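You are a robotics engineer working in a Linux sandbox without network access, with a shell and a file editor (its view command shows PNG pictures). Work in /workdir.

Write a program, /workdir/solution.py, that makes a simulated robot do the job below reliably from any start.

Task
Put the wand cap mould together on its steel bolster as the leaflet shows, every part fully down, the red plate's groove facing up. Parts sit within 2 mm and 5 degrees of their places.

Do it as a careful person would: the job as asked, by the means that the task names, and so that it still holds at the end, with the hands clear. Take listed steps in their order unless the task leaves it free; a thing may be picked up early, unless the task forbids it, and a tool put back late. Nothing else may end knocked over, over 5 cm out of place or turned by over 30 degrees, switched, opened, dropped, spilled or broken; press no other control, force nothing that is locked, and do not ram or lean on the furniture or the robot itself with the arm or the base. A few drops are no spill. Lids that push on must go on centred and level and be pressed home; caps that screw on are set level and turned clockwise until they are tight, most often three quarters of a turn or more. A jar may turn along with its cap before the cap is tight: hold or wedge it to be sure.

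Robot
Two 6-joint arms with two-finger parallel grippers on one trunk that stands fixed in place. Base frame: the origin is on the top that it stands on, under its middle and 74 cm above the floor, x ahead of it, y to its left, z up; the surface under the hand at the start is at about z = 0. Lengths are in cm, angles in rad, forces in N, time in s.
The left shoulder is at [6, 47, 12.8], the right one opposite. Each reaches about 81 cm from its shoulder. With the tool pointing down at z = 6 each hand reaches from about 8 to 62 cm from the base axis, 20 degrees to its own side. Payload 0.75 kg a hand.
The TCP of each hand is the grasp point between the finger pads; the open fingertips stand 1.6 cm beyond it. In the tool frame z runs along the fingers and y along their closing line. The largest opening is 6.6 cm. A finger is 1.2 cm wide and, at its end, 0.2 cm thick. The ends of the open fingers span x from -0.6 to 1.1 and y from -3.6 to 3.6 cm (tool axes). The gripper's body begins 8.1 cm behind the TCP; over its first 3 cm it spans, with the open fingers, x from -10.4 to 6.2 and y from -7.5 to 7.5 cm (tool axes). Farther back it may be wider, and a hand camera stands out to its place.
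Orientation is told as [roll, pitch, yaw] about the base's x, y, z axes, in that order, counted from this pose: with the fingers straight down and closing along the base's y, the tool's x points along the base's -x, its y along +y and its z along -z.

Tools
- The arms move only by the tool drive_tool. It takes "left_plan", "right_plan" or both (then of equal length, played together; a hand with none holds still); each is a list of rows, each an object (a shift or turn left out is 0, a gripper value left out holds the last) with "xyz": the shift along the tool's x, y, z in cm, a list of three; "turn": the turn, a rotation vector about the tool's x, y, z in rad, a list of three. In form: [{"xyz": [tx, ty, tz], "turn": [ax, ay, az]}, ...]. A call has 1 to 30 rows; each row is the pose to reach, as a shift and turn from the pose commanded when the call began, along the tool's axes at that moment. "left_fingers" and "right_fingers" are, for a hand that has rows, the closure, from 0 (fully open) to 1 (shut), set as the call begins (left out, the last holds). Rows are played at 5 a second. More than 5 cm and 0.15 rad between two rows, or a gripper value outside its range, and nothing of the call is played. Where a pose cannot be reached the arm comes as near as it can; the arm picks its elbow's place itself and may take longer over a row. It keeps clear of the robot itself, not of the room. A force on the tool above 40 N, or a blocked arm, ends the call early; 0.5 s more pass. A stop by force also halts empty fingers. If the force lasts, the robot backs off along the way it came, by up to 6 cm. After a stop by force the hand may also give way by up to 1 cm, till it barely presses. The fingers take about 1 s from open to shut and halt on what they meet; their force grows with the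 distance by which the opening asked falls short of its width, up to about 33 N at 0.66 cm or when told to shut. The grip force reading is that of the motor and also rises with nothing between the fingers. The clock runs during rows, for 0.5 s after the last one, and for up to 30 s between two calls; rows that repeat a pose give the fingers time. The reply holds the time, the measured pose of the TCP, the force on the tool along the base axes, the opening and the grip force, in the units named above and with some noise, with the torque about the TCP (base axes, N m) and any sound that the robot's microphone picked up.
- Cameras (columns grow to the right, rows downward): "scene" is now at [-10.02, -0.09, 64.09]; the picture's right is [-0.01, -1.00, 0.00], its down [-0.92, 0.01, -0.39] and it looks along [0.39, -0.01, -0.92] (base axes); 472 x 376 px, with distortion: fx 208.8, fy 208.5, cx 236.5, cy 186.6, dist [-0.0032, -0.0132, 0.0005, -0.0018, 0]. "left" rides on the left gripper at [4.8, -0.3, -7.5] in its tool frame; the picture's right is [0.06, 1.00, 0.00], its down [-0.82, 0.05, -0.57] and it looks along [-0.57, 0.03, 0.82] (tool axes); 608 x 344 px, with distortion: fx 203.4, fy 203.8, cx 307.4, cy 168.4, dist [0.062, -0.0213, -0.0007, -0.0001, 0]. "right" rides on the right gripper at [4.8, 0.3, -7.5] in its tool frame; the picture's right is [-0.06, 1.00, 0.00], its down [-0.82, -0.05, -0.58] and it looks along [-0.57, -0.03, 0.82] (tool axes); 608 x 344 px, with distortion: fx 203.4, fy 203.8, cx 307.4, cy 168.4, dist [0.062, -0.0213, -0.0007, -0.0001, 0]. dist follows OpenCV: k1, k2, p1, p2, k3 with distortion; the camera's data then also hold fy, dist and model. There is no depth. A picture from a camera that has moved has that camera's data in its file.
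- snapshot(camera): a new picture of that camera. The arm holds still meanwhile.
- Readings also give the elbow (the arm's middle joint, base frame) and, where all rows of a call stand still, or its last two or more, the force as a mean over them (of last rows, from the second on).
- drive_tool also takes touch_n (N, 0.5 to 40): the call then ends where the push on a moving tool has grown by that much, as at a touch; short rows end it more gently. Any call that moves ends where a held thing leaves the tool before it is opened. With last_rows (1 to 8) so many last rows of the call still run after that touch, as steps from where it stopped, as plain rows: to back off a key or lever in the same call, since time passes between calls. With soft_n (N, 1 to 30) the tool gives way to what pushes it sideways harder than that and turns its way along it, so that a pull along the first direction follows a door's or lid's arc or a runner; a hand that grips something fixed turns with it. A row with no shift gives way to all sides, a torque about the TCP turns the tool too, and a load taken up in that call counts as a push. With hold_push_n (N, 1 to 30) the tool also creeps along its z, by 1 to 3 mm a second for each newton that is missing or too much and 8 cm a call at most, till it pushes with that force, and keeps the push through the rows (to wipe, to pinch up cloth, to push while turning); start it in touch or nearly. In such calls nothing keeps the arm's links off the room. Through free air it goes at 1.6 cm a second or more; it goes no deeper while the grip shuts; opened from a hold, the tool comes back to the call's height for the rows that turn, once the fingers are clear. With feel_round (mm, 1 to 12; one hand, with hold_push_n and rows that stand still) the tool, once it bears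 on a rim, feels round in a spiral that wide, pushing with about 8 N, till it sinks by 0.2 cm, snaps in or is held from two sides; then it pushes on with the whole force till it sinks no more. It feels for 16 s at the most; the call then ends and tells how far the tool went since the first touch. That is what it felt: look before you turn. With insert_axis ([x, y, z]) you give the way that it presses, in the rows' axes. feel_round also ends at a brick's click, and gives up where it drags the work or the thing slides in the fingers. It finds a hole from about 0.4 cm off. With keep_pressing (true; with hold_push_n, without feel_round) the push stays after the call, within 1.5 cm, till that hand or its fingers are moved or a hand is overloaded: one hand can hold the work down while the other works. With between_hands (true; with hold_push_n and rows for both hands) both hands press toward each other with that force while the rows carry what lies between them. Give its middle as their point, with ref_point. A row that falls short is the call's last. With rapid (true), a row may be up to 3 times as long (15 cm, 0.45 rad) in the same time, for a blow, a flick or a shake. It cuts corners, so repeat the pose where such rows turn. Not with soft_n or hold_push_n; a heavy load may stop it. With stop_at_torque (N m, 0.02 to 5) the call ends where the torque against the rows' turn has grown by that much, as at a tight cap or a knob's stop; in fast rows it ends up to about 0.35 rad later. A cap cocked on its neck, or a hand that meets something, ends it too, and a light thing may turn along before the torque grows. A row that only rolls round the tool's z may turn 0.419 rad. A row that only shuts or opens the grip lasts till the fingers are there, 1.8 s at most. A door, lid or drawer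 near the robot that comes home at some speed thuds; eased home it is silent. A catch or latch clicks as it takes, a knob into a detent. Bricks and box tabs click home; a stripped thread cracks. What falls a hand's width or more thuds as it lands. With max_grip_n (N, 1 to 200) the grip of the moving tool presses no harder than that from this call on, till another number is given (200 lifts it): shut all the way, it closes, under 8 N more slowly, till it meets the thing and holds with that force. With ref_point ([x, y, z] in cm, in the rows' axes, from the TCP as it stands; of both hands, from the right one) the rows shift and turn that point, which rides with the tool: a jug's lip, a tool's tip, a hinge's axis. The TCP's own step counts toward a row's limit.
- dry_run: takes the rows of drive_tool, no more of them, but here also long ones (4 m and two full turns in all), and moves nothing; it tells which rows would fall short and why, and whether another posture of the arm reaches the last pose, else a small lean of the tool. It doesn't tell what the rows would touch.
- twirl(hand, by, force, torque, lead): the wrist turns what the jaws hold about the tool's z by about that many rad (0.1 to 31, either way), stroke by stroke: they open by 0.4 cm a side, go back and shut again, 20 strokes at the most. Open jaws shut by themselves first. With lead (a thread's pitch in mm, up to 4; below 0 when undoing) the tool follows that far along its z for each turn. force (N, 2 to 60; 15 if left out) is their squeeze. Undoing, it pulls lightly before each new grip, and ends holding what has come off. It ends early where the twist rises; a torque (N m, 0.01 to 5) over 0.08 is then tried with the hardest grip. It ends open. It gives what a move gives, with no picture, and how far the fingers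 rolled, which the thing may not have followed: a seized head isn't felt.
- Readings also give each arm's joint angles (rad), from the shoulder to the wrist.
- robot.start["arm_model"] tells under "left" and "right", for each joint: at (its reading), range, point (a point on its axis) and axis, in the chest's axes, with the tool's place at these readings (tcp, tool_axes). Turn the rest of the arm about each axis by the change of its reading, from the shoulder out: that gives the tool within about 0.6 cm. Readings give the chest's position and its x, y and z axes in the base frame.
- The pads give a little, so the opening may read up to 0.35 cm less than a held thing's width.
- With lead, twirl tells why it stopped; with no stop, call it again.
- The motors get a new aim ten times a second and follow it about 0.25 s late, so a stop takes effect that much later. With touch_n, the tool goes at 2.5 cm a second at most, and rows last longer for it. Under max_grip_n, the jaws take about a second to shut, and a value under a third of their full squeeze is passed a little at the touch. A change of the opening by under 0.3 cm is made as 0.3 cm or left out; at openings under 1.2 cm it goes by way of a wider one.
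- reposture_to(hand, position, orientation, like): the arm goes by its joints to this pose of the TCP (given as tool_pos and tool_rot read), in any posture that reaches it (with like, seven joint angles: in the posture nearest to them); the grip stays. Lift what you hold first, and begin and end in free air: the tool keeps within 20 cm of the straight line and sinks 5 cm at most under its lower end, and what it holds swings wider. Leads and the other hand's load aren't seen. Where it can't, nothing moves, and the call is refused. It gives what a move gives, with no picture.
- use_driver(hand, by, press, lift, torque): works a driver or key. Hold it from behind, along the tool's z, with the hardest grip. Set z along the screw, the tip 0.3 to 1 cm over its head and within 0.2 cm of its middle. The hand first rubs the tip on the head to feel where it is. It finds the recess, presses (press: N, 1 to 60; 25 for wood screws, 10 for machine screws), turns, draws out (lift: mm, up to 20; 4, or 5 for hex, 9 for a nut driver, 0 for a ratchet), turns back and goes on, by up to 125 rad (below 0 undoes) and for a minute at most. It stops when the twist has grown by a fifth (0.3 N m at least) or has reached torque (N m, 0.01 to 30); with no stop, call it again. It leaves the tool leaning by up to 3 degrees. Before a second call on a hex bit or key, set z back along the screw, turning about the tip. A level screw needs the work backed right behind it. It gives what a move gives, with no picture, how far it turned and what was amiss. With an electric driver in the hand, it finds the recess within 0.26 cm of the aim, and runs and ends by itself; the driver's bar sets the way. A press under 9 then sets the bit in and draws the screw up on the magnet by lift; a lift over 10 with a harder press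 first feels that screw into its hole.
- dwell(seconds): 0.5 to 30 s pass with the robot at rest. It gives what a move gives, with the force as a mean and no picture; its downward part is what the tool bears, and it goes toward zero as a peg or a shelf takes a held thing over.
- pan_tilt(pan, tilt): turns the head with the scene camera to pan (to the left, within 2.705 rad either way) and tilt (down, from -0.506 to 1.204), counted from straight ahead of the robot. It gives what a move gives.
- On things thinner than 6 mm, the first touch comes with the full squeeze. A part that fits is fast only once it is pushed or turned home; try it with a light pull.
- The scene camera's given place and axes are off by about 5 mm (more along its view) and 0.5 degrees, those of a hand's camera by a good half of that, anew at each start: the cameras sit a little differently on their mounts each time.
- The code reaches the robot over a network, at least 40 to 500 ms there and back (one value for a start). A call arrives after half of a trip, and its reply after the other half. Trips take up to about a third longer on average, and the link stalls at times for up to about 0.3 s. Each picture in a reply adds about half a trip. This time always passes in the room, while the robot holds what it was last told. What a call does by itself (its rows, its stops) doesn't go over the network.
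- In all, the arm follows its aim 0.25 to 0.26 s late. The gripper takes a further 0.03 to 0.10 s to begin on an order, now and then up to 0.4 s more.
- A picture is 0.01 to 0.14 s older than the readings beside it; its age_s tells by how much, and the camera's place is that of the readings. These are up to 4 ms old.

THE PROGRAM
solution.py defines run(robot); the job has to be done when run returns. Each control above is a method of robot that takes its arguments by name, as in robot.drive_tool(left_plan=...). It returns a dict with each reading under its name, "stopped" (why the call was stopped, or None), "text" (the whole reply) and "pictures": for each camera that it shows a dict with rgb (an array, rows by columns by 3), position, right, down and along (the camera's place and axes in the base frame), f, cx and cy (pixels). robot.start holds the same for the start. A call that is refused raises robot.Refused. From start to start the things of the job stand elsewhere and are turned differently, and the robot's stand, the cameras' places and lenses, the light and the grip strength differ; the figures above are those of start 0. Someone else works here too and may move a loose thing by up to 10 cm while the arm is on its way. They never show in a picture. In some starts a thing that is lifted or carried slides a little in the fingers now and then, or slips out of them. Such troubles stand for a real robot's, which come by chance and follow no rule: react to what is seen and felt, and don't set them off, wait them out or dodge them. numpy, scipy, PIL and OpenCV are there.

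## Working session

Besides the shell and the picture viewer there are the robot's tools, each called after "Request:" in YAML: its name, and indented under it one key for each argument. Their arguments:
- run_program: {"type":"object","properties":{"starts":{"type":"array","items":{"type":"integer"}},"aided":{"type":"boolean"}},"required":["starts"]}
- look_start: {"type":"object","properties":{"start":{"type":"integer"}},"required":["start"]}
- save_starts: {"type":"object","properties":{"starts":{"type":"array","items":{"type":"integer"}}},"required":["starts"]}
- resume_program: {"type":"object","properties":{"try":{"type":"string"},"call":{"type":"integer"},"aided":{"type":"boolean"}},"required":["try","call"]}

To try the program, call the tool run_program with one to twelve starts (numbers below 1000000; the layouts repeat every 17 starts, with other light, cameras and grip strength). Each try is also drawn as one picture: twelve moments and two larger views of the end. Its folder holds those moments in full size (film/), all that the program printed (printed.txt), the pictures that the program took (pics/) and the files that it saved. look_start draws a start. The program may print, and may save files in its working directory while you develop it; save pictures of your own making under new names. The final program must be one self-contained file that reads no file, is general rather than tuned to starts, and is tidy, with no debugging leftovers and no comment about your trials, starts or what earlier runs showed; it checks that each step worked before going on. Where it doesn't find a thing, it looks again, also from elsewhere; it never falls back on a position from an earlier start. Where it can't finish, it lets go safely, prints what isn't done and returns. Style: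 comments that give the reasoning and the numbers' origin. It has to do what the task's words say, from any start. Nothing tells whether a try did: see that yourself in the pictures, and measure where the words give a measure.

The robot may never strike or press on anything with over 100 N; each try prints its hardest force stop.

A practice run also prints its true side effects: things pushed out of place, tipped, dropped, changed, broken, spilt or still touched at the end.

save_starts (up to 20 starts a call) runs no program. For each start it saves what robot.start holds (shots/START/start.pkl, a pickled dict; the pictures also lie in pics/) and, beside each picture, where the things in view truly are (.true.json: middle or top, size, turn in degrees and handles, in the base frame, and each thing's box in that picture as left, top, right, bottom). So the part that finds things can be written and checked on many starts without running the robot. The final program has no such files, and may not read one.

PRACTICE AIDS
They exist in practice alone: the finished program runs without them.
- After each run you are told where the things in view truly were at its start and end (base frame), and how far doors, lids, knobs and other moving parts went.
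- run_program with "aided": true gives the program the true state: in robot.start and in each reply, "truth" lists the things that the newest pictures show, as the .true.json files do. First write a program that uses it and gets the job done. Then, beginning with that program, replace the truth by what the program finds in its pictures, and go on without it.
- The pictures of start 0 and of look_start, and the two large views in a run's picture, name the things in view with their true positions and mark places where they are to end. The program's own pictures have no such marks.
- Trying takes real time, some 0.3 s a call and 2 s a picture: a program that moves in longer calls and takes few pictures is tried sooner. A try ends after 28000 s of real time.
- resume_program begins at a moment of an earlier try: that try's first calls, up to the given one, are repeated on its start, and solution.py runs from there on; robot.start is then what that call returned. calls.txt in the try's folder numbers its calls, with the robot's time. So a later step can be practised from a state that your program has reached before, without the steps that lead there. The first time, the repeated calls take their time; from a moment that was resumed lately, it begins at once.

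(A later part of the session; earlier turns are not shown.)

View /workdir/view/groove_sheet.png

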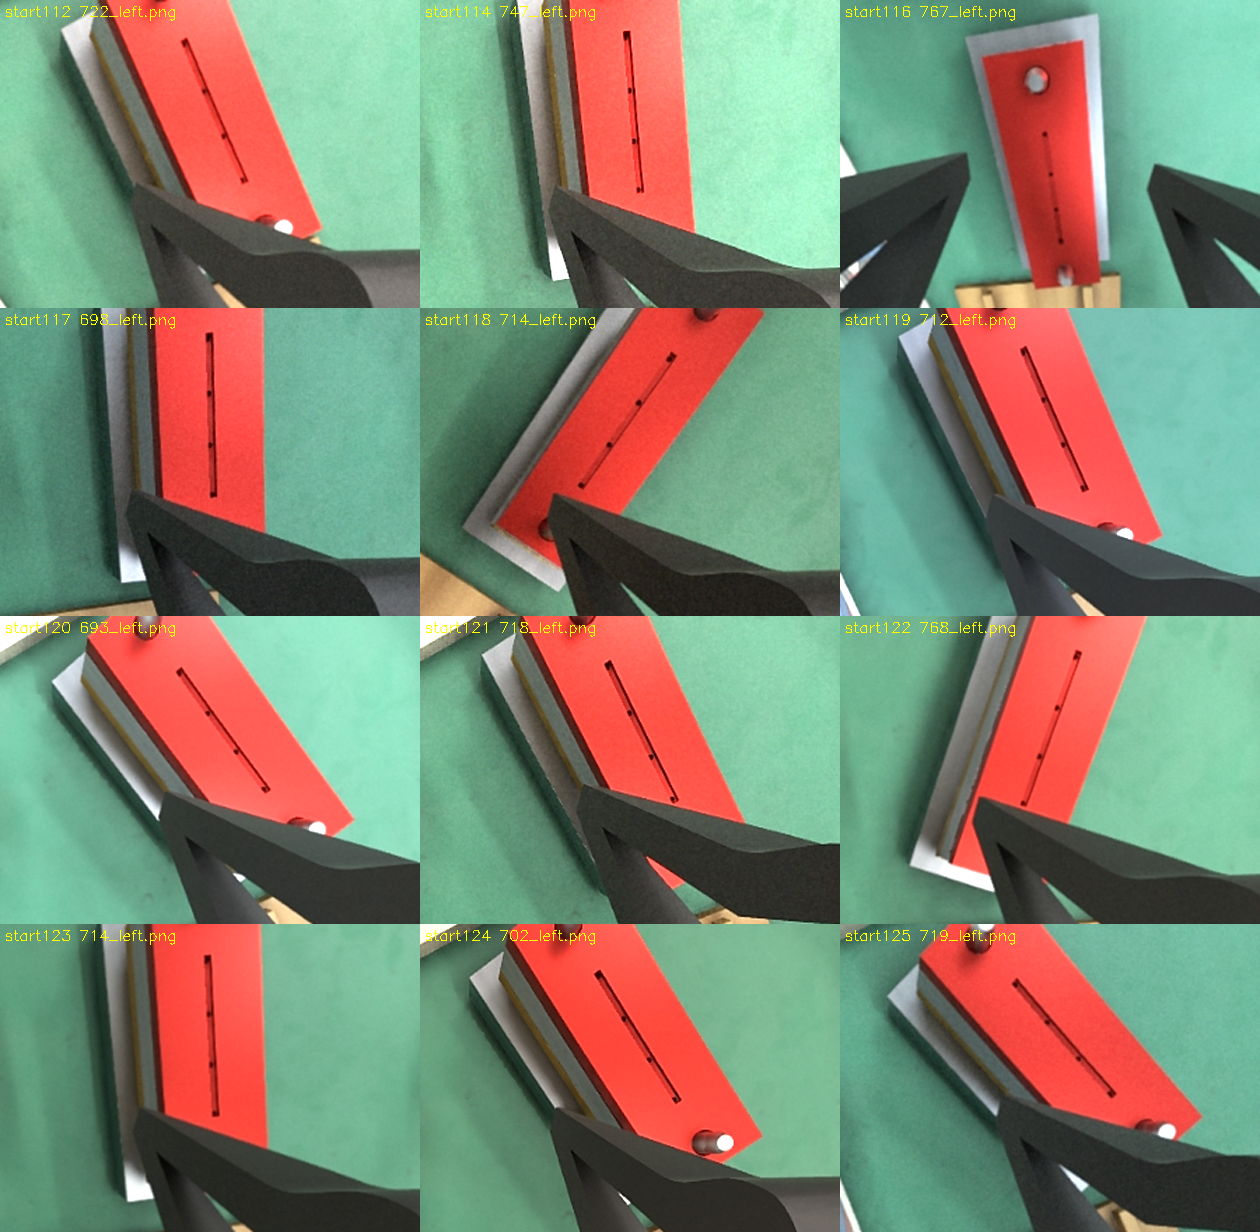

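```bash
cd /workdir; grep -n -i "left the tool" runs/042_start125/calls.txt | cut -c1-260; head -3 runs/042_start125/calls.txt | cut -c1-200; awk '{print}' runs/042_start125/calls.txt | sed -n '405,470p' | cut -c1-150; grep -n "^GOLD\|^SILVER\|^RED\|^BLUE" -A3 solution.py | head -40
```

```text
1 1.0 s reposture_to
2 1.8 s reposture_to
3 1.9 s dry_run
405 719.6 s drive_tool
406 720.4 s reposture_to
407 720.9 s dry_run
408 725.9 s drive_tool
409 727.1 s drive_tool
410 727.2 s snapshot
411 728.6 s dry_run
412 733.4 s drive_tool
413 733.5 s snapshot
414 735.2 s dry_run
415 740.2 s drive_tool
416 744.0 s drive_tool
417 745.0 s pan_tilt
418 745.1 s snapshot
419 745.7 s dry_run
420 750.7 s drive_tool
421 752.1 s drive_tool
422 752.2 s snapshot
423 753.6 s drive_tool
424 755.4 s drive_tool
425 756.4 s drive_tool
426 757.4 s drive_tool
427 758.6 s drive_tool
428 759.8 s drive_tool
429 761.0 s drive_tool
430 762.2 s drive_tool
431 763.4 s drive_tool
432 764.5 s drive_tool
433 765.7 s drive_tool
434 766.9 s drive_tool
435 767.0 s snapshot
436 769.5 s drive_tool
437 772.1 s drive_tool
438 772.7 s dry_run
439 777.7 s drive_tool
440 782.7 s drive_tool
441 783.9 s drive_tool
442 784.0 s snapshot
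443 784.3 s dry_run
444 788.1 s drive_tool
445 789.1 s drive_tool
446 790.1 s drive_tool
447 791.3 s drive_tool
448 792.5 s drive_tool
449 793.7 s drive_tool
450 794.7 s drive_tool
451 795.9 s drive_tool
452 797.0 s drive_tool
453 798.2 s drive_tool
454 799.2 s drive_tool
455 800.2 s drive_tool
456 801.2 s drive_tool
457 802.2 s drive_tool
458 803.4 s drive_tool
459 804.6 s drive_tool
460 804.7 s snapshot
461 805.8 s drive_tool
462 807.4 s drive_tool
463 810.8 s drive_tool
464 812.4 s drive_tool
465 812.9 s dry_run
466 815.9 s drive_tool
467 815.9 s snapshot
468 817.2 s dry_run
469 820.4 s drive_tool
470 820.5 s snapshot
240:GOLD = Slab('gold plate', (-0.1, 0.68, -0.83), (16.6, 5.4, 1.0), row(POSTS, 0.66) + row(CORES, 0.84), 0.2, 0.95)
241:SILVER = Slab('silver plate', STEEL, (16.6, 5.4, 2.2), row(POSTS, 0.98, 0) + row(CORES, 0.87), 0.4, 1.4)
242:RED = Slab('red plate', (-0.7, 1.62, 0.03), (16.6, 5.4, 1.0), row(POSTS, 0.66), 0.2, 0.95)
243:BLUE = Slab('blue plate', (-0.42, -0.26, 0.69), (16.6, 5.4, 1.4), row(POSTS, 0.66) + row([0], 0.57), 0.3, 1.05)
244-RACK = Slab('rack', (0.68, 0.48, 0.09), (29, 13, 1.4),
245-            [(x, y, 1.06 if y < 0 else 0.95, 0) for x, y in POCKETS] + [(10.1, -3.6, 0.62, 0)])
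246-BOARD = Slab('board', (0.0, 0.8, -0.25), (33, 18, 0.8), rails=[(-5.9, -4.9), (4.9, 5.9)])
```

```bash
cd /workdir; ls runs/042_start125/pics | grep png | awk -F_ '$1>=370 && $1<=480' | tr '\n' ' '; python - <<'E'
import glob,cv2,numpy as np
ps=[p for p in sorted(glob.glob('runs/042_start125/pics/*_left.png')) if 375<=int(p.split('/')[-1].split('_')[0])<=472]
T=[]
for p in ps[:15]:
    im=cv2.imread(p); im=cv2.resize(im,None,fx=0.75,fy=0.75,interpolation=cv2.INTER_AREA)
    cv2.putText(im,p.split('/')[-1],(4,16),0,0.5,(0,255,255),1); T.append(im)
while len(T)%3: T.append(np.zeros_like(T[0]))
cv2.imwrite('view/gold125.png',np.vstack([np.hstack(T[i:i+3]) for i in range(0,len(T),3)]))
E
```

```text
370_right.png 378_right.png 381_right.png 392_right.png 399_right.png 405_scene.png 408_left.png 416_left.png 423_left.png 454_left.png 457_left.png 462_scene.png 466_left.png 479_left.png 
```

View /workdir/view/gold125.png

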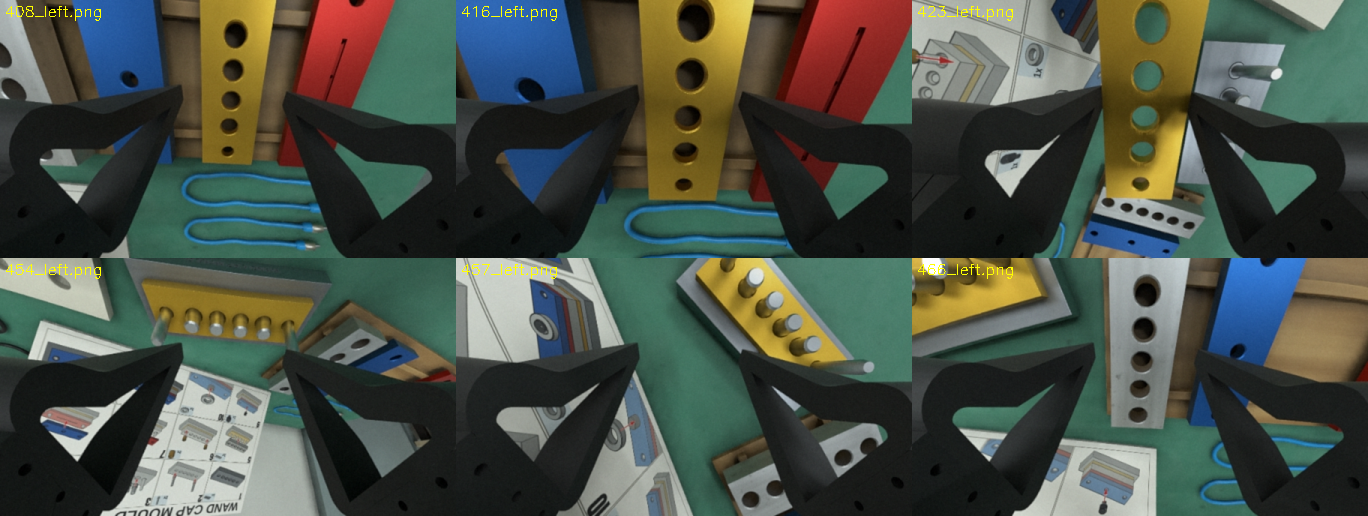

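```bash
cd /workdir; ls runs/042_start125/pics | grep png | sort -n | awk -F_ '$1>=330 && $1<=470' | tr '\n' ' '; echo; ls runs/042_start125/pics | grep -E "left.png" | sort -n | tr '\n' ' '; echo; sed -n '372,412p' runs/042_start125/calls.txt | tr '\n' ';'; echo; grep -c . runs/042_start125/calls.txt; grep -n snapshot runs/042_start125/calls.txt | awk '{print $1,$2}' | tr '\n' ' '
```

```text
332_right.png 335_right.png 346_right.png 355_right.png 360_scene.png 363_right.png 370_right.png 378_right.png 381_right.png 392_right.png 399_right.png 405_scene.png 408_left.png 416_left.png 423_left.png 454_left.png 457_left.png 462_scene.png 466_left.png 
000_left.png 018_left.png 021_left.png 025_left.png 028_left.png 033_left.png 037_left.png 042_left.png 115_left.png 408_left.png 416_left.png 423_left.png 454_left.png 457_left.png 466_left.png 479_left.png 486_left.png 505_left.png 512_left.png 515_left.png 526_left.png 534_left.png 541_left.png 544_left.png 558_left.png 565_left.png 582_left.png 659_left.png 667_left.png 674_left.png 690_left.png 695_left.png 709_left.png 716_left.png 719_left.png 728_left.png 736_left.png 743_left.png 756_left.png 763_left.png 767_left.png 
372 667.9 s drive_tool;373 669.1 s drive_tool;374 669.2 s snapshot;375 671.8 s drive_tool;376 674.4 s drive_tool;377 674.8 s dry_run;378 679.8 s drive_tool;379 684.8 s drive_tool;380 686.4 s drive_tool;381 686.5 s snapshot;382 686.7 s dry_run;383 690.5 s drive_tool;384 691.7 s drive_tool;385 692.7 s drive_tool;386 693.9 s drive_tool;387 694.9 s drive_tool;388 695.9 s drive_tool;389 697.1 s drive_tool;390 698.1 s drive_tool;391 699.3 s drive_tool;392 700.5 s drive_tool;393 701.6 s drive_tool;394 702.9 s drive_tool;395 704.0 s drive_tool;396 705.2 s drive_tool;397 706.2 s drive_tool;398 707.2 s drive_tool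;399 708.2 s drive_tool;400 710.0 s drive_tool;401 711.4 s drive_tool;402 712.6 s drive_tool;403 715.0 s drive_tool;404 718.4 s drive_tool;405 719.6 s drive_tool;406 720.4 s reposture_to;407 720.9 s dry_run;408 725.9 s drive_tool;409 727.1 s drive_tool;410 727.2 s snapshot;411 728.6 s dry_run;412 733.4 s drive_tool;
900
10:10 16.4 14:14 46.0 17:17 49.6 20:20 53.1 23:23 55.5 27:27 62.7 30:30 67.7 34:34 74.9 41:41 91.8 44:44 96.2 47:47 98.7 51:51 105.8 54:54 110.5 58:58 117.7 61:61 124.2 64:64 133.2 67:67 142.3 70:70 152.4 73:73 158.4 76:76 164.7 80:80 176.8 83:83 181.8 86:86 187.7 92:92 199.7 96:96 205.3 100:100 218.9 108:108 229.1 115:115 247.6 118:118 252.0 131:131 265.5 138:138 277.4 143:143 287.9 147:147 295.8 155:155 305.5 161:161 319.5 164:164 322.2 174:174 332.9 181:181 345.3 186:186 355.5 191:191 370.2 198:198 379.1 206:206 401.6 209:209 406.4 220:220 417.7 227:227 431.2 232:232 440.7 236:236 450.2 244:244 460.1 250:250 474.6 253:253 477.4 262:262 487.1 269:269 501.3 274:274 510.6 278:278 518.4 286:286 528.3 293:293 545.0 296:296 547.8 307:307 558.9 315:315 574.3 320:320 584.0 323:323 589.4 330:330 597.9 337:337 615.0 340:340 619.6 351:351 631.3 358:358 644.8 363:363 654.7 366:366 660.2 374:374 669.2 381:381 686.5 410:410 727.2 413:413 733.5 418:418 745.1 422:422 752.2 435:435 767.0 442:442 784.0 460:460 804.7 467:467 815.9 470:470 820.5 476:476 835.0 480:480 857.7 488:488 867.9 494:494 880.0 497:497 882.7 511:511 896.8 518:518 908.1 534:534 931.7 539:539 941.3 543:543 957.6 550:550 966.8 557:557 984.8 560:560 987.6 575:575 1004.5 582:582 1016.5 601:601 1045.2 606:606 1054.9 609:609 1059.6 617:617 1068.5 624:624 1086.5 640:640 1105.5 644:644 1111.2 658:658 1130.0 665:665 1141.8 668:668 1146.3 673:673 1157.3 677:677 1163.9 685:685 1172.7 692:692 1189.5 705:705 1205.5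 712:712 1217.1 715:715 1222.0 720:720 1232.0 724:724 1242.2 732:732 1252.4 747:747 1278.7 751:751 1287.0 754:754 1291.6 757:757 1294.8 760:760 1298.9 766:766 1318.0 775:775 1329.0 785:785 1349.8 801:801 1373.4 809:809 1383.5 816:816 1400.1 819:819 1402.9 828:828 1412.5 835:835 1423.4 841:841 1439.5 845:845 1448.6 853:853 1457.2 859:859 1470.0 862:862 1472.8 875:875 1486.7 882:882 1497.2 886:886 1506.2 890:890 1513.6 894:894 1521.3 
```

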